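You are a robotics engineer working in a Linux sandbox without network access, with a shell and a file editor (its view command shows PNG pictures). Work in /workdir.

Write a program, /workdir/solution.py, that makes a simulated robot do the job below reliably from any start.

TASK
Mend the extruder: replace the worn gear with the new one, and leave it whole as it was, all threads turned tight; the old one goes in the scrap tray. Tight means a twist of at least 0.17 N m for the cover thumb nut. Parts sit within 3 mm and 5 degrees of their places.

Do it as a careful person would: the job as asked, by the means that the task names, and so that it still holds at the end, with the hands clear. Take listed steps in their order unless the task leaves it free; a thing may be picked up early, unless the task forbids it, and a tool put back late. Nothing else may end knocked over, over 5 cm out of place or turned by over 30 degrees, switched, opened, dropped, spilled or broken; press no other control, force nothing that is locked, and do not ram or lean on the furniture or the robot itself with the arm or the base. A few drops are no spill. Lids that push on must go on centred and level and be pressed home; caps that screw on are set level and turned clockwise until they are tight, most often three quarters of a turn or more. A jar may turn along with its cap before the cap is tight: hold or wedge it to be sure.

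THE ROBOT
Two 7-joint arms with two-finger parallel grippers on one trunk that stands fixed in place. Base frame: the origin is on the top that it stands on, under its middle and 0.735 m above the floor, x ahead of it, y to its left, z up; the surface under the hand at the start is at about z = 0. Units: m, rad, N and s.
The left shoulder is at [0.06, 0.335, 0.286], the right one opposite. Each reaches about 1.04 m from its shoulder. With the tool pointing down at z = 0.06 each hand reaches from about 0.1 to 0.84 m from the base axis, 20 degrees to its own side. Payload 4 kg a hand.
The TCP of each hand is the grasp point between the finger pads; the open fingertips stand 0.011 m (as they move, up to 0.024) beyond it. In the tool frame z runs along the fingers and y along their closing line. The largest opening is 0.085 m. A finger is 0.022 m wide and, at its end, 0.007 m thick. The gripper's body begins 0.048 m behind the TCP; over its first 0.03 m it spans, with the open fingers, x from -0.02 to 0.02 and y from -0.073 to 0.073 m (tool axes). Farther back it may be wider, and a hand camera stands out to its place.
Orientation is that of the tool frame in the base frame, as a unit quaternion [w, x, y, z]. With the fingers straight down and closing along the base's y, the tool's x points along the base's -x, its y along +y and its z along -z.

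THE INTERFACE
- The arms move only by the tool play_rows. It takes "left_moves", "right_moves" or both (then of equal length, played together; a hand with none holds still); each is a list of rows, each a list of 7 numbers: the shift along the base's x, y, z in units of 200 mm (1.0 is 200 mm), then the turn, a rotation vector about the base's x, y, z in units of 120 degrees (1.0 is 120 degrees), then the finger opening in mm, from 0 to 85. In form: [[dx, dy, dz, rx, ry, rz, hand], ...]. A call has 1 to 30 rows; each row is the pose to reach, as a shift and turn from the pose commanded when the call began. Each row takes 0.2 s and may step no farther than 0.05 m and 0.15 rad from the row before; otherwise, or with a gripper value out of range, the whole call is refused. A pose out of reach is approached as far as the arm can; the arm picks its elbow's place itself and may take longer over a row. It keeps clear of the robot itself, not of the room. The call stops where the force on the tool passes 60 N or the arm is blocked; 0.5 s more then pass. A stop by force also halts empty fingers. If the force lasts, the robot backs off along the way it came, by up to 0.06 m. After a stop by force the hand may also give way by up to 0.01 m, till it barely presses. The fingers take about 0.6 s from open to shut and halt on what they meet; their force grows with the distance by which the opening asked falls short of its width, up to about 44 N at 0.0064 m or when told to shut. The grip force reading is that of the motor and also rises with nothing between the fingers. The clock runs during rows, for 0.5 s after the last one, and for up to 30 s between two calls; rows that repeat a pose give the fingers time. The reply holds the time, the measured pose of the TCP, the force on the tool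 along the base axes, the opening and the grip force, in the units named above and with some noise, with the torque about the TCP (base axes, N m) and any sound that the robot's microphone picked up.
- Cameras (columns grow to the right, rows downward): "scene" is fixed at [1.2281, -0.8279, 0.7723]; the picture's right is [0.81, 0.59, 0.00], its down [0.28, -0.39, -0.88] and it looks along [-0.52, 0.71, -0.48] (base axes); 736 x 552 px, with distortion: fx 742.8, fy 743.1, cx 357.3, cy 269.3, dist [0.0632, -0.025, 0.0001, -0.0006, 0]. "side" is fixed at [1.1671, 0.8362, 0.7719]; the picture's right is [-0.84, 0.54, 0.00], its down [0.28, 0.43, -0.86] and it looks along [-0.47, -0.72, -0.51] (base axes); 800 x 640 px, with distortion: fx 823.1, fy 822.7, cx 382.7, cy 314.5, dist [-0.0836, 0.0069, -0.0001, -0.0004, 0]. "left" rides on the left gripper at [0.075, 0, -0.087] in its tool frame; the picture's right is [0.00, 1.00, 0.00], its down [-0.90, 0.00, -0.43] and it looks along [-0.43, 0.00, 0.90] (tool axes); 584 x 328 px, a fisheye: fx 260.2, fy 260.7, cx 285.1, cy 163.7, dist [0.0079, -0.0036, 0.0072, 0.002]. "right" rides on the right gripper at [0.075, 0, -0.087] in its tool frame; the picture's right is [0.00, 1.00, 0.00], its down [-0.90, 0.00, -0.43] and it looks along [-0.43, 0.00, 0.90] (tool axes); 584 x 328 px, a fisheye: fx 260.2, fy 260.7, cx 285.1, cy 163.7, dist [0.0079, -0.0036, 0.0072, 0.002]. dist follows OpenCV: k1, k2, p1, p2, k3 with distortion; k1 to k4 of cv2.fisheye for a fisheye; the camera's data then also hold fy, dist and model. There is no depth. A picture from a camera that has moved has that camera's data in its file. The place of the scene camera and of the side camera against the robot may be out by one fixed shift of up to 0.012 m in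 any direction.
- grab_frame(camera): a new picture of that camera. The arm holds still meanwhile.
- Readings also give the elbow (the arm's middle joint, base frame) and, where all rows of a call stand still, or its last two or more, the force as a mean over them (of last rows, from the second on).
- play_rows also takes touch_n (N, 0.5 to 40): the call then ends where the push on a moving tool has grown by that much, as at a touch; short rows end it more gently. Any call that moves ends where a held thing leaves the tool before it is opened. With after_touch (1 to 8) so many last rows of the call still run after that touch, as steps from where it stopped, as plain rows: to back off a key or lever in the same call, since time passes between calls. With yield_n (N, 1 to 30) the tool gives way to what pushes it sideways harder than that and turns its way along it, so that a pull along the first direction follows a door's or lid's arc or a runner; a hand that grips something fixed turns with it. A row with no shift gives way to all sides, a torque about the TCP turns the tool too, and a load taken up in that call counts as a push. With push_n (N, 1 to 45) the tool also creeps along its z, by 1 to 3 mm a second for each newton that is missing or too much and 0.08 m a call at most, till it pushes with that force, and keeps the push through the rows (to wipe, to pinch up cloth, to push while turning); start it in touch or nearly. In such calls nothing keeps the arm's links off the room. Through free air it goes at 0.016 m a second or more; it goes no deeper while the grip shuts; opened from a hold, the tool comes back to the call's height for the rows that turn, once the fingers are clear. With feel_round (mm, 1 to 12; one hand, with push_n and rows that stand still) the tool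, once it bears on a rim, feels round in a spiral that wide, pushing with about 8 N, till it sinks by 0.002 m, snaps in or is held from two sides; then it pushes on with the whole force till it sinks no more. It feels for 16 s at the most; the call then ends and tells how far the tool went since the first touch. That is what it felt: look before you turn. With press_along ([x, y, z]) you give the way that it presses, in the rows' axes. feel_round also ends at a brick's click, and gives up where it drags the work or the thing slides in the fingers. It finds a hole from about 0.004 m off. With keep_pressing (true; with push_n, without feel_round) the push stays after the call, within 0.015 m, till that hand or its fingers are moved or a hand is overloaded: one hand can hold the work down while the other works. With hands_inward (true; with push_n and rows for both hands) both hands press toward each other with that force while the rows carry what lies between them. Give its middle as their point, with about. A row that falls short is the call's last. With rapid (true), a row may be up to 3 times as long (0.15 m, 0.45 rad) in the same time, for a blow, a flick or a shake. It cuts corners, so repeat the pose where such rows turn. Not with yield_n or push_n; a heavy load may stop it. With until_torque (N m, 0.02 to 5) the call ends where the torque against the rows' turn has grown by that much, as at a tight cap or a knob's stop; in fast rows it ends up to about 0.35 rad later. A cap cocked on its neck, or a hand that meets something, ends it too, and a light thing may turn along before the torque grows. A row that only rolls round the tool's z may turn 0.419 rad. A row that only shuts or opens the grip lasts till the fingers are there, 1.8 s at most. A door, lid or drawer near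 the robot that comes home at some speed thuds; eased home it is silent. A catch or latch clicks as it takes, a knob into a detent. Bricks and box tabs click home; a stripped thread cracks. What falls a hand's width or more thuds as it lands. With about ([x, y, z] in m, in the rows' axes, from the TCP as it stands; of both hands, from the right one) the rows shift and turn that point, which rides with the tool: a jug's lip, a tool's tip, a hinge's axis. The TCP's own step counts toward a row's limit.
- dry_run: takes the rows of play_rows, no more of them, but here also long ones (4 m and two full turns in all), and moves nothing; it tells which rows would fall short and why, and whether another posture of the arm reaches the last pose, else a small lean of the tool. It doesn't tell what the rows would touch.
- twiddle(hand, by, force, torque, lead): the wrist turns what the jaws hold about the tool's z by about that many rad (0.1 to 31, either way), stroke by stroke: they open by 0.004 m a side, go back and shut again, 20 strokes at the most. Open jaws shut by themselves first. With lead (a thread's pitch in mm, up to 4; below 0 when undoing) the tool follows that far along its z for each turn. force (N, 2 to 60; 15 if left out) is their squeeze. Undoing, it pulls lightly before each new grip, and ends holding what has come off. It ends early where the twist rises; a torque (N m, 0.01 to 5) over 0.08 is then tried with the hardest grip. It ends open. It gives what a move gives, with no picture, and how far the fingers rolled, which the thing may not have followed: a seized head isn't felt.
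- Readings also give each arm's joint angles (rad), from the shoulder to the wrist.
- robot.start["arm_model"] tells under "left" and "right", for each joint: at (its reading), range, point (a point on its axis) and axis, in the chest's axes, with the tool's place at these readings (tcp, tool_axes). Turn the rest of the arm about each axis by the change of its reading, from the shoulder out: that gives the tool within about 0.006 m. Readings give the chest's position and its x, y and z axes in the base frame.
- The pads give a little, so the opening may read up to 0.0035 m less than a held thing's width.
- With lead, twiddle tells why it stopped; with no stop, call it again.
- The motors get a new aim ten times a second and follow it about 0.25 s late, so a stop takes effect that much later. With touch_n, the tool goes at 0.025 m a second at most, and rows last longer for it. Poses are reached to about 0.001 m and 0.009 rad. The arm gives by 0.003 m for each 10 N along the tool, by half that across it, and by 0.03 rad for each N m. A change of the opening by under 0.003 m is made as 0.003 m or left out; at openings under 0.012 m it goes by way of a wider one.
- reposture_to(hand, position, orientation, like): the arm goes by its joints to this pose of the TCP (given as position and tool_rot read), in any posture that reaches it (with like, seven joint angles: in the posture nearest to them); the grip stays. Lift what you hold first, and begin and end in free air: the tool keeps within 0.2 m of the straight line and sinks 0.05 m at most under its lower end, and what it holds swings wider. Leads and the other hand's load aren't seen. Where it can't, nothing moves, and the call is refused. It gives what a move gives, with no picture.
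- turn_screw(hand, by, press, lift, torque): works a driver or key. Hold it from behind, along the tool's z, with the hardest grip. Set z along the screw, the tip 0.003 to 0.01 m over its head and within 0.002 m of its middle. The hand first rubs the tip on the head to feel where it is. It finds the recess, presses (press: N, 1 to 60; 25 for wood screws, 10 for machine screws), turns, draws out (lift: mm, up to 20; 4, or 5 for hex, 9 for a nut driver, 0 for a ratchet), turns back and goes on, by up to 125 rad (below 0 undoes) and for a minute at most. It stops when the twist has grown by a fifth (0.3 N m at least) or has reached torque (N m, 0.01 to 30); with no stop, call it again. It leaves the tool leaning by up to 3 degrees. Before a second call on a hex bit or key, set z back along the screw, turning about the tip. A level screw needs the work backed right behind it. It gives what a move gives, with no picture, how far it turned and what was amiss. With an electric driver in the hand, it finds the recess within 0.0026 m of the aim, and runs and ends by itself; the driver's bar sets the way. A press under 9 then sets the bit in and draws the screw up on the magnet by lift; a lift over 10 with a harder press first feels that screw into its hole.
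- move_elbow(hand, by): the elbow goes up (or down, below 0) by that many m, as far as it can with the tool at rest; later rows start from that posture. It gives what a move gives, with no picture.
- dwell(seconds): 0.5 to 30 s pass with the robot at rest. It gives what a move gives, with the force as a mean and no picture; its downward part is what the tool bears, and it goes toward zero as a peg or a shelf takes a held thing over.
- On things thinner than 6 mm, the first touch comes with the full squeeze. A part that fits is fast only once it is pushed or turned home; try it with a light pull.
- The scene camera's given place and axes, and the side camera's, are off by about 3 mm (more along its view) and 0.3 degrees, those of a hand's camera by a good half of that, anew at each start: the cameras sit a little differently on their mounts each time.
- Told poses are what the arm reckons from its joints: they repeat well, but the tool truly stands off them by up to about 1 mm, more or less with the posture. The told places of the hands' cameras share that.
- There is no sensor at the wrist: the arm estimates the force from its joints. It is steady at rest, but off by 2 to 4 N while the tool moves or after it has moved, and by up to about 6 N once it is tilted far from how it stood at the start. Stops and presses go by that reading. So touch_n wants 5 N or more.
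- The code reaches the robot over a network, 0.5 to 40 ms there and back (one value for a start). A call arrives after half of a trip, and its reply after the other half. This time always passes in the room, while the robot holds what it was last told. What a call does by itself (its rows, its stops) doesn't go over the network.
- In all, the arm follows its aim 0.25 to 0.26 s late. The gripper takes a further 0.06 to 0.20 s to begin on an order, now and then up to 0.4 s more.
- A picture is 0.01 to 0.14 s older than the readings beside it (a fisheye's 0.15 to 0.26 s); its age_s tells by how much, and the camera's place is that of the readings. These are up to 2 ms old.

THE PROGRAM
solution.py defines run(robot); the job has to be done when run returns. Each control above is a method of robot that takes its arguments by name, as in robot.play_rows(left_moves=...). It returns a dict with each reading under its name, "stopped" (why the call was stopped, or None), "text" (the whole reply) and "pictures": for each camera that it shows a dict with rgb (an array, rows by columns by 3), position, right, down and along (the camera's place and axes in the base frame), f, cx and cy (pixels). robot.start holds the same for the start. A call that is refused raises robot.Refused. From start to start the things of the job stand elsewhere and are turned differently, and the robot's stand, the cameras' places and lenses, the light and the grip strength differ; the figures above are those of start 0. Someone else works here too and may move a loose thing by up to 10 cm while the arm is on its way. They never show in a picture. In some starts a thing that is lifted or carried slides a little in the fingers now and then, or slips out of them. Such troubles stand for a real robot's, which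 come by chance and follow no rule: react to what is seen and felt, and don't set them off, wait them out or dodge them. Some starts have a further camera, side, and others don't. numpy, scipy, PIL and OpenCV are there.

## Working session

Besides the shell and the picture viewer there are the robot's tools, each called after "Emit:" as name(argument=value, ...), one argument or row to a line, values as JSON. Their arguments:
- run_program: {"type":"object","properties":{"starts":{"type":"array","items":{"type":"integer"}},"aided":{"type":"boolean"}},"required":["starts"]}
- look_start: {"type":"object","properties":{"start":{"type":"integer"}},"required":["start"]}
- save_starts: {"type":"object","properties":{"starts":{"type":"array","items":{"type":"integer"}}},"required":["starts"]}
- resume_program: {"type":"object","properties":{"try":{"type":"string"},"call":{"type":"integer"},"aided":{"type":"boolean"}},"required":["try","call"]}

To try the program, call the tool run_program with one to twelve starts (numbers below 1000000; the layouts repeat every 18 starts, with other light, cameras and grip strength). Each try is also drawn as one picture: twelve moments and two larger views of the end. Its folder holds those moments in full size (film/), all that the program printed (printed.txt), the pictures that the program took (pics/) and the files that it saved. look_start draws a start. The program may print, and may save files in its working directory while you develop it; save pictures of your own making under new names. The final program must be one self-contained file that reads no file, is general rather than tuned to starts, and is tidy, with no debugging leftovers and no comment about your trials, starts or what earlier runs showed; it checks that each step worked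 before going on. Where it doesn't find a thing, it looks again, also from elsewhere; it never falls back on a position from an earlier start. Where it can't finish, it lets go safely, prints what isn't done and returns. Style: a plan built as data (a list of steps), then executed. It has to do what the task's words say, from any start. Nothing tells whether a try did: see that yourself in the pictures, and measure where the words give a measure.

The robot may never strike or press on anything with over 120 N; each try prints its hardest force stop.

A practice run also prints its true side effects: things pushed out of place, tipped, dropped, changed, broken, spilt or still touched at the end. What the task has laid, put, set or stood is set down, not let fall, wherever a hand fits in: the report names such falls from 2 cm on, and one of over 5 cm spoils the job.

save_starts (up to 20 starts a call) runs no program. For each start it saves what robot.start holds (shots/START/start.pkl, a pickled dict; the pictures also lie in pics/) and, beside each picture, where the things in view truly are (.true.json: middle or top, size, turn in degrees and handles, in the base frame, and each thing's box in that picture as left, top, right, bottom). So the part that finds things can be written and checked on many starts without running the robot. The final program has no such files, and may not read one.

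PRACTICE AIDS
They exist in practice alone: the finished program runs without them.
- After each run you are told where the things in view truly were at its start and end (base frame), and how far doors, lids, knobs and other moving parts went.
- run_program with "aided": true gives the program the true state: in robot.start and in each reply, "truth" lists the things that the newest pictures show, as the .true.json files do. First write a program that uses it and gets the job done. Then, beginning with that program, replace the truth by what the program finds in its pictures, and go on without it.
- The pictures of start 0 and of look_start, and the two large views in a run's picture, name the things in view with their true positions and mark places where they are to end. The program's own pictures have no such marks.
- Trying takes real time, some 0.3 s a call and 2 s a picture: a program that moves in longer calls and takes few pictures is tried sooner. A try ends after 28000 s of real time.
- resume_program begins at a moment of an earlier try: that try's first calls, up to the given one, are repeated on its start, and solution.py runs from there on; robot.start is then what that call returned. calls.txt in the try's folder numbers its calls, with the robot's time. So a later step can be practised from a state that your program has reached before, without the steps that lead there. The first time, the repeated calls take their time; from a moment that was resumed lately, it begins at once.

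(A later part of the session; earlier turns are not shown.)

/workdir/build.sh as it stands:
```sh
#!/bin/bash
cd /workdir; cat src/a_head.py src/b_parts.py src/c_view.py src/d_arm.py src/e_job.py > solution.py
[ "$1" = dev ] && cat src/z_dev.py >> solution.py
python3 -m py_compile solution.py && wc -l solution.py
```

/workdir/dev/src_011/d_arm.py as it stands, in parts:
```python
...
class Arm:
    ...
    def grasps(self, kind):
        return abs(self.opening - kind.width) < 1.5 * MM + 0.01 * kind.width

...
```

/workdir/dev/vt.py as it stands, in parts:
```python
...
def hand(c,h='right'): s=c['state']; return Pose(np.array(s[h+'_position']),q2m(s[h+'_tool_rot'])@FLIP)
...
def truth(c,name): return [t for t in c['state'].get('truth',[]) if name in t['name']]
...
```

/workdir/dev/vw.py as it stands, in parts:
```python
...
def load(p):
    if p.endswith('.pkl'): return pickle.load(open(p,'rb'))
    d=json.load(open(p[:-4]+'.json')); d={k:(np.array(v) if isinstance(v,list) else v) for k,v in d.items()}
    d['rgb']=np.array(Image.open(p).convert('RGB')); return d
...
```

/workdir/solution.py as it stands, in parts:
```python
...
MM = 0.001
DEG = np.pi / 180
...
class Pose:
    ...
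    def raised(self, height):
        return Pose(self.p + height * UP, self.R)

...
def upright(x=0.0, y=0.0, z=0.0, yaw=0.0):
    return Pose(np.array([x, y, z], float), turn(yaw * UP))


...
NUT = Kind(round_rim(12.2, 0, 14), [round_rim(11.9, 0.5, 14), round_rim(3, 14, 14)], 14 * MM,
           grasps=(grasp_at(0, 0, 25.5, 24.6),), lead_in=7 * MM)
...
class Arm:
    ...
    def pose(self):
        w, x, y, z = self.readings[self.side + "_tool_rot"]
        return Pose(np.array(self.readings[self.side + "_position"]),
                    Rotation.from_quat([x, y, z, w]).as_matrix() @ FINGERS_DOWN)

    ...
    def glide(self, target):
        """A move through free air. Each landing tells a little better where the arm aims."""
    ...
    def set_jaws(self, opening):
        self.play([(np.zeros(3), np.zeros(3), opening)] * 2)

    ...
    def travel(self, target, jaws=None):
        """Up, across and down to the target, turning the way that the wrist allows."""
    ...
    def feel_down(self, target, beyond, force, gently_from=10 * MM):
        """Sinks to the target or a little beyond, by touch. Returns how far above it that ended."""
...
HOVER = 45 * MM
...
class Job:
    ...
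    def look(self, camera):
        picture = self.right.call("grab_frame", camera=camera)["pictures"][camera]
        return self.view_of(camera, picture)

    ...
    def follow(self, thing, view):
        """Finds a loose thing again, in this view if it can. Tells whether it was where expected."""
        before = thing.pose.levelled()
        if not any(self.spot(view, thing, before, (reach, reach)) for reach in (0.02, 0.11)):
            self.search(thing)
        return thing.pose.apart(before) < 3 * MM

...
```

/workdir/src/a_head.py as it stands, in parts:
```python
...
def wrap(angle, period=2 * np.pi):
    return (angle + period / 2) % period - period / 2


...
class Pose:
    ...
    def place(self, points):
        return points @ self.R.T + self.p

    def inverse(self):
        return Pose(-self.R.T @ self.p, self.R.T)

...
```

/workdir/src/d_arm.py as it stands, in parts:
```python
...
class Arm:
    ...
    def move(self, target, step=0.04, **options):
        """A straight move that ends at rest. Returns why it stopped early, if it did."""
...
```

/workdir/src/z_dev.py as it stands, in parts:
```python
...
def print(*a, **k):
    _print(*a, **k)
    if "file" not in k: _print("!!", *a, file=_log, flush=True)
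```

View /workdir/v/a.png

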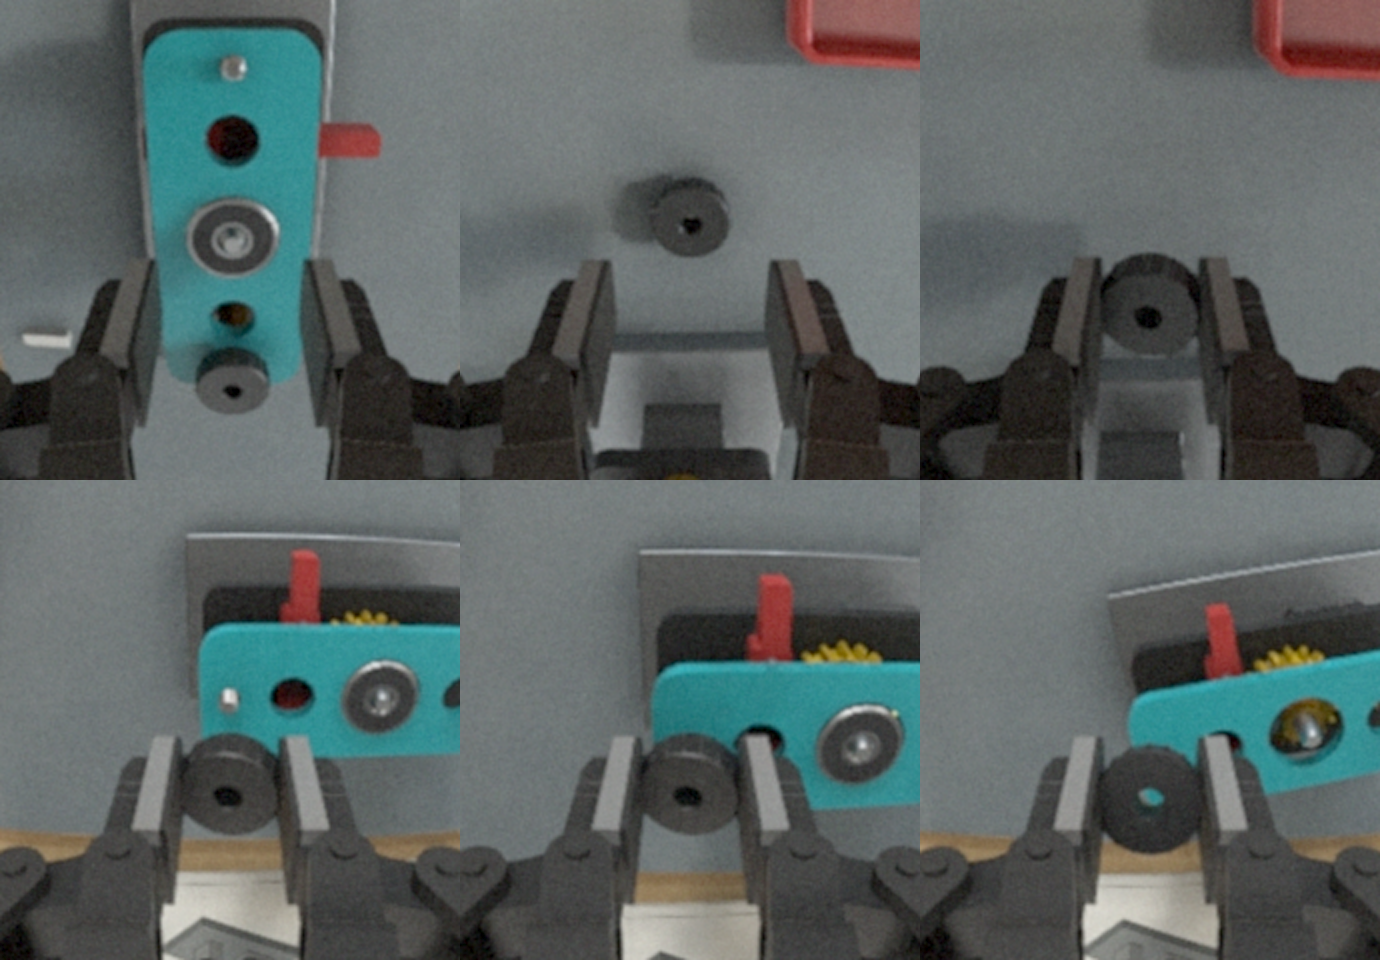

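```bash
cd /workdir; python3 - <<'E'
exec(open('/workdir/dev/vt.py').read())
for r in sorted(glob.glob('runs/01[013]_start*')):
    prev=None; out=[]
    for f in sorted(glob.glob(r+'/p*.pkl')):
        c=pickle.load(open(f,'rb')); h=hand(c)
        ts=[t for t in truth(c,'thumb nut') if np.hypot(*(np.array(t['centre'][:2])-h.p[:2]))<.01]
        if not ts: prev=None; continue
        t=ts[0]
        if c.get('held') and 'nut' in c['held'][0] and prev is not None and h.p[2]<.075:
            rel=(prev['yaw']-np.degrees(h.yaw)); l=h.inverse().place(np.array(prev['centre']))*1000
            out.append('tilt%2d o%.1f/%2.0f rel%4.0f(%2.0f) dyaw%3.0f x%4.1f y%4.1f'%(t['tilt'],c['state']['right_opening']*1000,c['state']['right_gripper_force'],rel%360,rel%30,wrap(t['yaw']-prev['yaw'],360),l[0],l[1]))
        prev=t if not c.get('held') else None
    for i in range(0,len(out),3): print(r[5:].ljust(12),' | '.join(out[i:i+3]))
E
```

```text
010_start0   tilt 4 o25.2/44 rel 274( 4) dyaw  1 x 1.0 y 1.5 | tilt 2 o24.9/44 rel 267(27) dyaw  0 x 1.5 y 0.7
010_start2   tilt 2 o24.7/39 rel 239(29) dyaw  0 x-0.3 y-0.7 | tilt 2 o24.7/38 rel 268(28) dyaw  0 x-0.2 y 0.7
011_start1   tilt 2 o24.9/35 rel 246( 6) dyaw  0 x-0.1 y 0.1 | tilt 2 o24.9/34 rel 273( 3) dyaw  0 x 2.0 y 0.9
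011_start11  tilt 1 o24.4/42 rel 250(10) dyaw  1 x-0.4 y-0.4 | tilt 3 o24.8/42 rel 271( 1) dyaw  0 x 0.6 y 0.6
011_start13  tilt 2 o24.8/43 rel 302( 2) dyaw  0 x-0.1 y 0.1 | tilt 1 o24.8/43 rel 244( 4) dyaw  0 x 0.1 y 0.3
011_start14  tilt 3 o24.3/41 rel 253(13) dyaw  1 x-1.1 y-1.4 | tilt 0 o24.3/41 rel 292(22) dyaw  0 x-3.0 y-1.6
011_start3   tilt 5 o24.8/40 rel 249( 9) dyaw  0 x-1.7 y-1.2 | tilt 4 o25.2/40 rel 215( 5) dyaw  0 x-1.3 y-1.1
011_start5   tilt 5 o24.4/37 rel 316(16) dyaw  0 x-0.3 y-0.5 | tilt 6 o25.1/36 rel 308( 8) dyaw  1 x-0.2 y 0.7
011_start6   tilt 2 o24.7/45 rel 236(26) dyaw -1 x-0.2 y 0.7 | tilt 3 o24.7/45 rel 266(26) dyaw  0 x 0.8 y 1.6
011_start7   tilt 1 o24.4/42 rel 251(11) dyaw  1 x-0.5 y 1.3 | tilt 1 o24.8/42 rel 271( 1) dyaw  1 x-0.6 y 0.8
011_start8   tilt 0 o24.8/42 rel 275( 5) dyaw  1 x 0.6 y-1.0 | tilt 0 o24.8/41 rel 265(25) dyaw  0 x 2.0 y-0.9
011_start9   tilt 2 o24.8/39 rel 244( 4) dyaw  0 x 0.8 y-0.6 | tilt 2 o24.8/39 rel 274( 4) dyaw  0 x 0.6 y-1.0
013_start10  tilt 2 o24.0/32 rel 257(17) dyaw  0 x 0.8 y-1.0 | tilt 2 o25.0/32 rel 278( 8) dyaw  1 x 1.8 y-0.2
013_start12  tilt 0 o24.0/40 rel 257(17) dyaw  0 x-0.5 y-1.3 | tilt 8 o25.5/40 rel 206(26) dyaw -1 x 0.5 y-1.1 | tilt 3 o24.9/40 rel 113(23) dyaw  0 x 0.1 y-1.5
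013_start12  tilt 4 o24.9/41 rel 113(23) dyaw -1 x-0.3 y-0.7 | tilt 0 o24.3/39 rel 112(22) dyaw -1 x-0.4 y-0.7 | tilt 0 o24.3/40 rel 111(21) dyaw  0 x 0.1 y-1.2
013_start12  tilt 0 o24.3/40 rel 110(20) dyaw  0 x 0.5 y-0.4 | tilt 1 o24.3/40 rel 109(19) dyaw -1 x-0.6 y-1.1
```

```bash
cd /workdir; ls runs/013_start12 | grep -v "^p0\|^p1"; head -5 runs/013_start12/calls.txt; sed -n 86,90p runs/013_start12/calls.txt | cut -c1-200; ls runs/012_start12; tail -40 runs/012_start12/solution.py 2>/dev/null | head -60
```

```text
calls.txt
film
film.png
log.txt
pics
printed.txt
solution.py
state000.pk
state003.pk
state016.pk
state020.pk
state021.pk
state088.pk
state092.pk
state167.pk
state171.pk
state185.pk
state200.pk
state215.pk
state237.pk
state262.pk
state281.pk
state297.pk
state316.pk
state360.pk
state406.pk
state409.pk
state852.pk
state853.pk
1 6.1 s reposture_to
2 7.0 s play_rows
3 10.0 s reposture_to
4 10.0 s grab_frame
5 13.0 s play_rows
86 159.3 s play_rows
87 160.4 s play_rows
88 160.4 s grab_frame
89 161.8 s play_rows
90 163.3 s play_rows
calls.txt
film
film.png
pics
printed.txt
solution.py
import numpy as np
def run(robot):
    R=dict(robot.start); cmd=np.array(R['right_position'])
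    def go(p,o,step=.03,**k):
        nonlocal cmd
        d=np.array(p)-cmd; n=max(1,int(np.ceil(np.linalg.norm(d)/step)))
        rows=[[*(d*min(i/n,1)/.2),0,0,0,o] for i in range(1,n+3)]
        r=robot.play_rows(right_moves=[[float(x) for x in q] for q in rows],**k); cmd=np.array(p,float); return r
    x,y,z=cmd
    for o in (85,73,62,48,28,16,0):
        go((x-.07,y,.05),o); out=[]
        e=24-57.15*(1-np.sqrt(1-((o-12.4)/114.3)**2))
        for dz in (2,-2,-5):
            r=go((x-.07,y,(11+e+dz)/1000),o,.005); out.append((round(r['right_position'][2]*1000-11,1),round(r['right_force'][2],1)))
        print(o,'model %.1f'%e,out); go((x-.07,y,.05),o)
    for h in (23,22,21,20):
        go((.4947,-.0088,.06),62); go((.4947,-.0088,(11+h)/1000),62,.005); r=go(cmd,0); r=go(cmd,0)
        a=(round(r['right_position'][2]*1000-11,1),r['right_opening'],r['right_force'][2])
        if r['right_opening']>.04:
            r=go(cmd+[0,0,.03],0); p=robot.grab_frame(camera='right'); t=[t for t in p['truth'] if t['name']=='gear cover'][0]
            a+=(r['right_opening'],t['foot_top_z'],t['tilt'],r['right_position'][2]); go(cmd-[0,0,.03],0,.005); go(cmd,62)
        else: go(cmd+[0,0,.02],0)
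        print(h,a); go(cmd+[0,0,.02],62)
    r=go((.43,-.2,.3),85); print(r['right_joint angles'])
    r=robot.reposture_to(hand='right',position=[.43,-.37,.3],orientation=[0,.7071,.7071,0],like=[-.3,.5,-.3,1.5,.2,1.3,1.4]); print(r['text'])
```

```bash
cd /workdir; cat > dev/mkx.py <<'E'
# mkx.py RUN CALL START experiment.py : dev build + restored state + experiment
import sys,pickle,subprocess,base64
run,call,start,exp=sys.argv[1],int(sys.argv[2]),int(sys.argv[3]),sys.argv[4]
subprocess.run(['/workdir/build.sh','dev'])
st=pickle.load(open(f'/workdir/runs/{run}/state{call:03d}.pk','rb'))
s0=pickle.load(open(f'/workdir/shots/{start%18}/start.pkl','rb'))
keep={k:s0[k] for k in ('arm_model','chest position')}; keep['cams']=list(s0['pictures'])
blob=base64.b64encode(pickle.dumps((st,keep))).decode()
open('/workdir/solution.py','a').write(f'''
import base64
_st,_keep=pickle.loads(base64.b64decode("{blob}"))
class _Proxy:
    def __init__(s,r): s.r=r; s.start={{**_keep,**r.start,"pictures":dict.fromkeys(_keep["cams"])}}
    def __getattr__(s,k): return getattr(s.r,k)
def restore(robot):
    job=Job(_Proxy(robot)); job.frame=Pose(*_st["frame"]); job.white=_st["white"]
    for s,(sh,ey,jw) in _st["arms"].items(): job.arms[s].camera_shift=sh; job.arms[s].jaws=jw
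    for n,(se,po,un) in _st["things"].items():
        t=job.things[n]; t.seated=se; t.pose=po and Pose(*po); t.undone=un
    return job
def true_near(arm,name,p=None):
    r=arm.call("grab_frame",camera=arm.side); p=arm.pose.p if p is None else p
    return min([t for t in r["truth"] if name in t["name"]],key=lambda t:np.hypot(*(np.array(t["centre"][:2])-p[:2])))
'''+open(exp).read())
E
cat > dev/x1.py <<'E'
def run(robot):
    job=restore(robot); arm=job.right; nut=job.things["first nut"]; g=NUT.grasps[0]
    still=np.zeros(3)
    for k in range(20):
        mode="ABCD"[k%4]; yaw=-90-7*(k//4)
        job.follow(nut,job.look("right"))
        hand=upright(*nut.pose.p[:2],0.011+(0.0255 if mode!="D" else 0.024),yaw*DEG)
        arm.travel(hand.raised(.02),g.opening); arm.glide(hand)
        if mode=="B":
            arm.set_jaws(27*MM); arm.set_jaws(23*MM)
        if mode=="C":
            arm.set_jaws(28*MM)
        arm.set_jaws(0)
        t0=true_near(arm,"thumb nut")["tilt"]; o=arm.opening
        arm.glide(hand.raised(.03)); t1=true_near(arm,"thumb nut")["tilt"]
        arm.feel_down(hand,.01,8); t2=true_near(arm,"thumb nut")["tilt"]; f=arm.readings["right_force"][2]
        print(mode,yaw,"closed",t0,round(o*1000,1),"lifted",t1,"pressed",t2,f)
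        arm.set_jaws(g.opening); arm.glide(hand.raised(HOVER))
E
python3 dev/mkx.py 013_start12 88 12 dev/x1.py
```

```text
1263 solution.py
```

Emit:
resume_program(
  try="013_start12",
  call=88,
  aided=true,
)

```text
start 12: the program ran to its end; ended at 387 s after 255 calls; force stops 0; side effects: none; picture: runs/014_start12/film.png
truly, at the start (base frame, m): new gear middle [0.431, -0.26, 0.024], turned -127.0 degrees; idler arm middle [0.53, -0.149, 0.086], turned 90.0 degrees; shaft bearing middle [0.52, -0.17, 0.099], turned 90.0 degrees; gear cover middle [0.52, -0.17, 0.098], turned 90.0 degrees; cover thumb nut middle [0.52, -0.222, 0.108], turned 90.0 degrees; cover thumb nut middle [0.52, -0.118, 0.108], turned 90.0 degrees; worn gear middle [0.52, -0.17, 0.082], turned 90.0 degrees; extruder scrap top [0.595, 0.055, 0.015], turned 90.0 degrees; scrap tray middle [0.595, 0.055, 0.023], turned 90.0 degrees; leaflet middle [0.242, -0.174, 0.133], turned 93.0 degrees; extruder body middle [0.52, -0.17, 0.059], turned 90.0 degrees; extruder service board middle [0.52, -0.17, 0.011], turned 90.0 degrees
truly, at the end (base frame, m): new gear middle [0.431, -0.26, 0.024], turned -127.0 degrees; idler arm middle [0.53, -0.15, 0.086], turned 89.0 degrees; shaft bearing middle [0.52, -0.171, 0.099], turned 89.0 degrees; gear cover middle [0.52, -0.171, 0.098], turned 89.0 degrees; cover thumb nut middle [0.577, -0.288, 0.018], turned 166.0 degrees; cover thumb nut middle [0.52, -0.119, 0.108], turned 89.0 degrees; worn gear middle [0.52, -0.171, 0.082], turned 89.0 degrees; extruder scrap top [0.595, 0.055, 0.015], turned 90.0 degrees; extruder body middle [0.52, -0.171, 0.059], turned 89.0 degrees; extruder service board middle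 [0.52, -0.17, 0.011], turned 90.0 degrees; leaflet middle [0.242, -0.174, 0.133], turned 93.0 degrees; scrap tray middle [0.595, 0.055, 0.023], turned 90.0 degrees
A -90 closed 1 24.0 lifted 0 pressed 0 -0.4
B -90 closed 2 24.0 lifted 2 pressed 2 -0.4
C -90 closed 3 24.0 lifted 3 pressed 2 0.8
D -90 closed 3 24.0 lifted 3 pressed 2 -0.9
A -97 closed 2 24.3 lifted 2 pressed 1 -0.7
B -97 closed 1 24.3 lifted 1 pressed 0 0.2
C -97 closed 0 24.3 lifted 0 pressed 0 0.1
D -97 closed 2 24.3 lifted 2 pressed 1 -0.2
A -104 closed 0 24.9 lifted 0 pressed 0 0.3
B -104 closed 1 24.9 lifted 1 pressed 1 1.1
C -104 closed 2 24.9 lifted 2 pressed 2 0.6
D -104 closed 0 24.3 lifted 0 pressed 0 0.2
A -111 closed 5 25.2 lifted 5 pressed 2 0.0
B -111 closed 1 24.9 lifted 1 pressed 1 2.4
C -111 closed 2 24.9 lifted 2 pressed 1 1.1
D -111 closed 3 24.9 lifted 3 pressed 1 2.0
A -118 closed 0 24.3 lifted 0 pressed 0 2.1
B -118 closed 0 24.0 lifted 0 pressed 0 1.0
C -118 closed 2 24.0 lifted 2 pressed 2 2.2
D -118 closed 0 24.0 lifted 0 pressed 0 1.6
```

```bash
cd /workdir; cat > dev/x1.py <<'E'
def run(robot):
    job=restore(robot); arm=job.right; nut=job.things["first nut"]; g=NUT.grasps[0]
    rng=np.random.default_rng(1)
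    for k in range(24):
        depth=(5,8,12)[k%3]; yaw=-90+rng.uniform(-15,15); off=rng.uniform(-2,2,2)*MM*[1,1]
        if k%4==0: job.follow(nut,job.look("right"))
        else: nut.pose=upright(*t["centre"][:2],.011)
        hand=upright(*nut.pose.p[:2],0.011+0.0255,yaw*DEG)@upright(*off)
        arm.travel(hand.raised(.02),g.opening); arm.glide(hand)
        arm.set_jaws(0)
        t0=true_near(arm,"thumb nut")["tilt"]; o=arm.opening
        arm.move(hand.raised(-depth*MM),2*MM); f=arm.readings["right_force"][2]; z=arm.pose.p[2]-hand.p[2]
        arm.move(hand.raised(.01)); t=true_near(arm,"thumb nut")
        print(depth,"off",(off*1000).round(1),"closed",t0,round(o*1000,1),"F",f,"dz %.1f"%(z*1000),"after",t["tilt"],round(arm.opening*1000,1),"grip z %.1f"%((t["centre"][2]-.007-arm.pose.p[2])*1000))
        arm.move(hand); arm.set_jaws(g.opening)
        if k%4==3: arm.glide(hand.raised(HOVER))
E
python3 dev/mkx.py 013_start12 88 12 dev/x1.py
```

```text
1263 solution.py
```

Emit:
resume_program(
  try="013_start12",
  call=88,
  aided=true,
)

```text
start 12: the program ran to its end; ended at 387 s after 250 calls; force stops 0; side effects: none; picture: runs/015_start12/film.png
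truly, at the start (base frame, m): new gear middle [0.431, -0.26, 0.024], turned -127.0 degrees; idler arm middle [0.53, -0.149, 0.086], turned 90.0 degrees; shaft bearing middle [0.52, -0.17, 0.099], turned 90.0 degrees; gear cover middle [0.52, -0.17, 0.098], turned 90.0 degrees; cover thumb nut middle [0.52, -0.222, 0.108], turned 90.0 degrees; cover thumb nut middle [0.52, -0.118, 0.108], turned 90.0 degrees; worn gear middle [0.52, -0.17, 0.082], turned 90.0 degrees; extruder scrap top [0.595, 0.055, 0.015], turned 90.0 degrees; scrap tray middle [0.595, 0.055, 0.023], turned 90.0 degrees; leaflet middle [0.242, -0.174, 0.133], turned 93.0 degrees; extruder body middle [0.52, -0.17, 0.059], turned 90.0 degrees; extruder service board middle [0.52, -0.17, 0.011], turned 90.0 degrees
truly, at the end (base frame, m): new gear middle [0.432, -0.26, 0.024], turned -127.0 degrees; idler arm middle [0.53, -0.15, 0.086], turned 89.0 degrees; shaft bearing middle [0.52, -0.17, 0.099], turned 89.0 degrees; gear cover middle [0.52, -0.17, 0.098], turned 89.0 degrees; cover thumb nut middle [0.575, -0.289, 0.018], turned 179.0 degrees; cover thumb nut middle [0.52, -0.118, 0.108], turned 89.0 degrees; worn gear middle [0.52, -0.17, 0.082], turned 89.0 degrees; extruder scrap top [0.595, 0.055, 0.015], turned 90.0 degrees; extruder body middle [0.52, -0.17, 0.059], turned 89.0 degrees; extruder service board middle [0.521, -0.17, 0.011], turned 90.0 degrees; leaflet middle [0.242, -0.174, 0.133], turned 93.0 degrees; scrap tray middle [0.595, 0.055, 0.023], turned 90.0 degrees
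5 off [ 1.8 -1.4] closed 1 24.0 F 8.4 dz -0.1 after 1 24.0 grip z -24.7
8 off [-0.8 -0.3] closed 1 24.9 F 14.9 dz -0.3 after 1 24.9 grip z -25.0
12 off [-0.4  0.2] closed 4 24.9 F 20.0 dz -1.8 after 0 24.3 grip z -24.0
5 off [1.  0.2] closed 2 24.9 F 9.2 dz -0.2 after 2 24.9 grip z -25.4
8 off [ 1.2 -0.8] closed 1 24.3 F 13.9 dz -0.8 after 0 24.3 grip z -24.3
12 off [-1.5 -0.4] closed 1 24.3 F 23.7 dz -0.1 after 0 24.3 grip z -25.4
5 off [-1.  1.] closed 0 24.9 F 7.8 dz -0.5 after 0 24.9 grip z -24.4
8 off [-0.1  1.9] closed 3 24.9 F 14.0 dz -0.7 after 0 24.3 grip z -24.8
12 off [0.9 0.2] closed 0 24.9 F 19.8 dz -1.3 after 0 24.9 grip z -24.3
5 off [-1.4  1.9] closed 3 24.9 F 8.5 dz -0.3 after 2 24.9 grip z -25.4
8 off [-1.5  0.5] closed 6 24.3 F 10.9 dz -2.1 after 1 24.0 grip z -23.2
12 off [0.5 1.7] closed 2 24.3 F 20.5 dz -1.7 after 0 24.3 grip z -23.6
5 off [ 0.1 -0.2] closed 3 25.2 F 6.5 dz -1.0 after 2 24.9 grip z -23.7
8 off [0.6 1.4] closed 2 24.9 F 15.0 dz -0.5 after 1 24.9 grip z -25.5
12 off [-1.   1.4] closed 7 24.9 F 15.9 dz -2.5 after 1 24.0 grip z -22.5
5 off [0. 1.] closed 2 24.0 F 8.1 dz -0.9 after 2 24.0 grip z -24.4
8 off [1.3 0.7] closed 4 25.2 F 13.1 dz -1.8 after 1 24.3 grip z -23.8
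12 off [-1.2  1.2] closed 10 25.5 F 17.1 dz -2.6 after 2 24.3 grip z -23.0
5 off [-1.7  1.4] closed 0 24.9 F 9.7 dz 0.1 after 0 24.9 grip z -25.3
8 off [ 1.5 -0.1] closed 5 24.9 F 13.6 dz -1.3 after 1 24.0 grip z -23.9
12 off [-2.   0.6] closed 6 25.5 F 16.1 dz -2.6 after 0 24.9 grip z -22.8
5 off [ 1.3 -0.9] closed 0 24.3 F 9.9 dz -0.2 after 0 24.3 grip z -25.3
8 off [0.6 1.2] closed 5 25.2 F 10.0 dz -1.6 after 1 24.3 grip z -24.0
12 off [-1.4 -0.1] closed 1 24.0 F 18.0 dz -1.7 after 0 24.0 grip z -24.1
```

```bash
cd /workdir; ls; cat build.sh; wc -l src/*; cat src/a_head.py src/b_parts.py
```

```text
__pycache__
build.sh
dev
pics
runs
shots
solution.py
src
start0
v
#!/bin/bash
cd /workdir; cat src/a_head.py src/b_parts.py src/c_view.py src/d_arm.py src/e_job.py > solution.py
[ "$1" = dev ] && cat src/z_dev.py >> solution.py
python3 -m py_compile solution.py && wc -l solution.py
  110 src/a_head.py
  140 src/b_parts.py
  159 src/c_view.py
  228 src/d_arm.py
  560 src/e_job.py
   66 src/z_dev.py
 1263 total
"""Mend the extruder: strip it, scrap the worn gear, fit the new one and build it up again.

Every frame used here has z up. A part's frame lies in the middle of its underside. A hand's
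frame lies at its TCP, with y along the closing line and the camera on its -x side. The
extruder's frame lies on the table under the gear shaft, with y along the cover and x along
the idler's handle.
"""
from dataclasses import dataclass
from itertools import islice

import cv2
import numpy as np
from scipy.ndimage import map_coordinates
from scipy.optimize import differential_evolution
from scipy.spatial.transform import Rotation

MM = 0.001
DEG = np.pi / 180
UP = np.array([0.0, 0.0, 1.0])


# ---------------------------------------------------------------- geometry

def turn(vector):
    return Rotation.from_rotvec(vector).as_matrix()


def wrap(angle, period=2 * np.pi):
    return (angle + period / 2) % period - period / 2


@dataclass
class Pose:
    p: np.ndarray
    R: np.ndarray

    def __matmul__(self, other):
        return Pose(self.place(other.p), self.R @ other.R)

    def place(self, points):
        return points @ self.R.T + self.p

    def inverse(self):
        return Pose(-self.R.T @ self.p, self.R.T)

    def raised(self, height):
        return Pose(self.p + height * UP, self.R)

    def at_height(self, z):
        return self.raised(z - self.p[2])

    def levelled(self):
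        return upright(*self.p, self.yaw)

    def apart(self, other):
        """The level distance to another pose."""
        return np.hypot(*(self.p - other.p)[:2])

    @property
    def yaw(self):
        return np.arctan2(self.R[1, 0] - self.R[0, 1], self.R[0, 0] + self.R[1, 1])

    @property
    def tilt(self):
        return np.arccos(np.clip(self.R[2, 2], -1, 1))


def upright(x=0.0, y=0.0, z=0.0, yaw=0.0):
    return Pose(np.array([x, y, z], float), turn(yaw * UP))


@dataclass
class Rim:
    """An upright wall of a part, as points with normals that lead out of the material."""
    points: np.ndarray
    normals: np.ndarray
    low: float
    high: float


def round_rim(radius, low, high, at=(0, 0), hole=False):
    """A circle, given in mm."""
    count = 4 * int(np.clip(radius, 6, 12))
    angles = (np.arange(count) + 0.5) * 2 * np.pi / count
    normals = np.c_[np.cos(angles), np.sin(angles)]
    return Rim((at + radius * normals) * MM, -normals if hole else normals, low * MM, high * MM)


def straight_rim(sides, low, high):
    """Sides (x0, y0, x1, y1) that have the material on their left, given in mm."""
    points, normals = [], []
    for side in np.array(sides, float):
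        along = side[2:] - side[:2]
        length = np.hypot(*along)
        count = int(np.ceil(length / 3))
        points += [side[:2] + along * (i + 0.5) / count for i in range(count)]
        normals += [[along[1] / length, -along[0] / length]] * count
    return Rim(np.array(points) * MM, np.array(normals), low * MM, high * MM)


def box_rim(half_x, half_y, corner, low, high):
    """A rectangle with round corners, given in mm."""
    x, y = half_x - corner, half_y - corner
    sides = straight_rim([(half_x, -y, half_x, y), (x, half_y, -x, half_y),
                          (-half_x, y, -half_x, -y), (-x, -half_y, x, -half_y)], low, high)
    arcs = round_rim(corner, low, high)
    corners = arcs.points + np.sign(arcs.normals) * [x * MM, y * MM]
    return Rim(np.r_[sides.points, corners], np.r_[sides.normals, arcs.normals],
               sides.low, sides.high)

# ---------------------------------------------------------------- the things of the job

WIDEST = 85 * MM


@dataclass(eq=False)
class Grasp:
    """A way to hold a part: the hand's pose in the part's frame and the width between the pads."""
    hand: Pose
    width: float

    @property
    def opening(self):
        return min(self.width + 14 * MM, WIDEST)


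def grasp_at(x, y, z, width, yaw=-90):
    """A grasp, given in mm and degrees."""
    return Grasp(upright(x * MM, y * MM, z * MM, yaw * DEG), width * MM)


@dataclass(eq=False)
class Kind:
    """What a thing looks like and how it is held."""
    outline: Rim
    details: list               # the rims by which its pose is measured
    height: float
    hue: float = None           # None for dark things
    saturation: tuple = (0.3, 1.0)
    period: float = 0.0         # the turn after which it looks the same, 0 if round
    teeth: int = 0
    grasps: tuple = ()          # the one for fitting it, then others for getting it out of a corner
    lead_in: float = 0.0        # how far it slides down its shaft, pins or studs

    @property
    def turns(self):
        """The turns about its axis that make no difference."""
        step = 2 * np.pi / self.teeth if self.teeth else self.period or 15 * DEG
        return [upright(yaw=yaw) for yaw in np.arange(0, 2 * np.pi - 1e-6, step)]


def gear_kind(hue, saturation):
    hub = [round_rim(7.7, 25, 25), round_rim(4.46, 25, 25, hole=True)]
    return Kind(round_rim(19, 0, 8), hub, 25 * MM, hue, saturation, teeth=20,
                grasps=(grasp_at(0, 0, 34.5, 16),), lead_in=37 * MM)


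NEW_GEAR = gear_kind(43 * DEG, (0.5, 1.0))
WORN_GEAR = gear_kind(26 * DEG, (0.15, 0.5))
NUT = Kind(round_rim(12.2, 0, 14), [round_rim(11.9, 0.5, 14), round_rim(3, 14, 14)], 14 * MM,
           grasps=(grasp_at(0, 0, 25.5, 24.6),), lead_in=7 * MM)
BEARING = Kind(round_rim(13, 0, 9), [round_rim(12.5, 9, 9), round_rim(6.2, 9, 9, hole=True)],
               9 * MM, grasps=(grasp_at(0, 0, 24.5, 28),), lead_in=13 * MM)
COVER_RIMS = [box_rim(24, 62, 11, 0, 6), round_rim(14.4, 0, 6, hole=True),
              round_rim(7.9, 0, 6, (0, -30.9), hole=True),
              round_rim(7.9, 0, 6, (0, 30.9), hole=True)]
COVER = Kind(COVER_RIMS[0], COVER_RIMS, 6 * MM, 182 * DEG, period=np.pi, lead_in=14 * MM,
             grasps=(grasp_at(0, 0, 16.5, 48), grasp_at(0, 38, 16.5, 48),
                     grasp_at(16.6, 0, 24, 14.7)))
IDLER_RIMS = [straight_rim([(-27, -6, -6, -6), (6, -6, 26, -6), (27, -4, 46, -4), (46, -3, 46, 3),
                            (46, 4, 27, 4), (26, 6, -27, 6), (-27, 5, -27, -5)], 0, 11),
              round_rim(3, 11, 11, (-21, 0), hole=True), round_rim(3, 11, 11, (21, 0), hole=True)]
IDLER = Kind(IDLER_RIMS[0], IDLER_RIMS, 11 * MM, 2 * DEG, period=2 * np.pi, lead_in=15 * MM,
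             grasps=(grasp_at(9.5, 0, 16.5, 73), grasp_at(20, 0, 26, 12, yaw=0),
                     grasp_at(-20, 0, 26, 12, yaw=0)))
TRAY_RIM = box_rim(50, 42.5, 6, 0, 24)
TRAY = Kind(TRAY_RIM, [TRAY_RIM], 24 * MM, 2 * DEG, period=np.pi)
TRAY_FLOOR = 4 * MM
PITCH = 1 * MM


@dataclass(eq=False)
class Thing:
    """A thing of the job, and what is known of it."""
    name: str
    kind: Kind
    seat: Pose = None           # its place in the extruder's frame
    seated: bool = False
    pose: Pose = None           # where it was last seen or left, in the base frame
    lost: bool = False          # it has to be looked for, near that pose first
    undone: float = 0.0         # of a nut: how far it has been turned back, at most


def job_things():
    return {thing.name: thing for thing in [
        Thing("first nut", NUT, upright(0, -0.052, 0.101), seated=True),
        Thing("second nut", NUT, upright(0, 0.052, 0.101), seated=True),
        Thing("cover", COVER, upright(0, 0, 0.095), seated=True),
        Thing("bearing", BEARING, upright(0, 0, 0.094), seated=True),
        Thing("idler", IDLER, upright(0, 0.0263, 0.080), seated=True),
        Thing("worn gear", WORN_GEAR, upright(0, 0, 0.069), seated=True),
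        Thing("new gear", NEW_GEAR, upright(0, 0, 0.069)),
        Thing("tray", TRAY)]}


def box_distance(points, half):
    """The level distance of points from a centred box, below 0 inside it."""
    outside = np.abs(points[..., :2]) - half
    return np.linalg.norm(np.maximum(outside, 0), axis=-1) + np.minimum(outside.max(axis=-1), 0)


@dataclass
class Block:
    """The room that something takes up: an upright box with its pose in the middle of its top."""
    pose: Pose
    half: tuple
    corner: float = 0.0
    hollow: bool = False

    def distance(self, points):
        local = self.pose.inverse().place(points)
        gap = box_distance(local, np.subtract(self.half, self.corner)) - self.corner
        if self.hollow:
            gap = np.maximum(gap, -gap - 3 * MM)
        return np.where(local[..., 2] < 4 * MM, gap, 1.0)


def block_of(kind, pose):
    low, high = kind.outline.points.min(axis=0), kind.outline.points.max(axis=0)
    return Block(pose.levelled() @ upright(*(low + high) / 2, kind.height), (high - low) / 2,
                 0 if kind.period else high[0], kind is TRAY)


def clearance(points, blocks):
    """For each row of points, the least level distance to the blocks that are as high."""
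    return np.min([np.ones(points.shape[:-1])] + [block.distance(points) for block in blocks],
                  axis=(0, -1))


# The service board and what is fixed to it, in the extruder's frame: the extruder's foot, its
# body and the idler's handle, the two rails of the cover's rest and a peg.
BOARD_TOP = 0.011
BOARD_HALF = np.array([0.15, 0.30])
FIXTURES = [Block(upright(0, 0, 0.020), (0.042, 0.072)),
            Block(upright(0, 0, 0.110), (0.028, 0.066)),
            Block(upright(0.037, 0.026, 0.091), (0.010, 0.004)),
            Block(upright(-0.108, -0.117, 0.020), (0.014, 0.004)),
            Block(upright(-0.108, -0.199, 0.020), (0.014, 0.004)),
            Block(upright(-0.031, -0.124, 0.040), (0.007, 0.007))]
COVER_REST = upright(-0.108, -0.158, 0.020)
```

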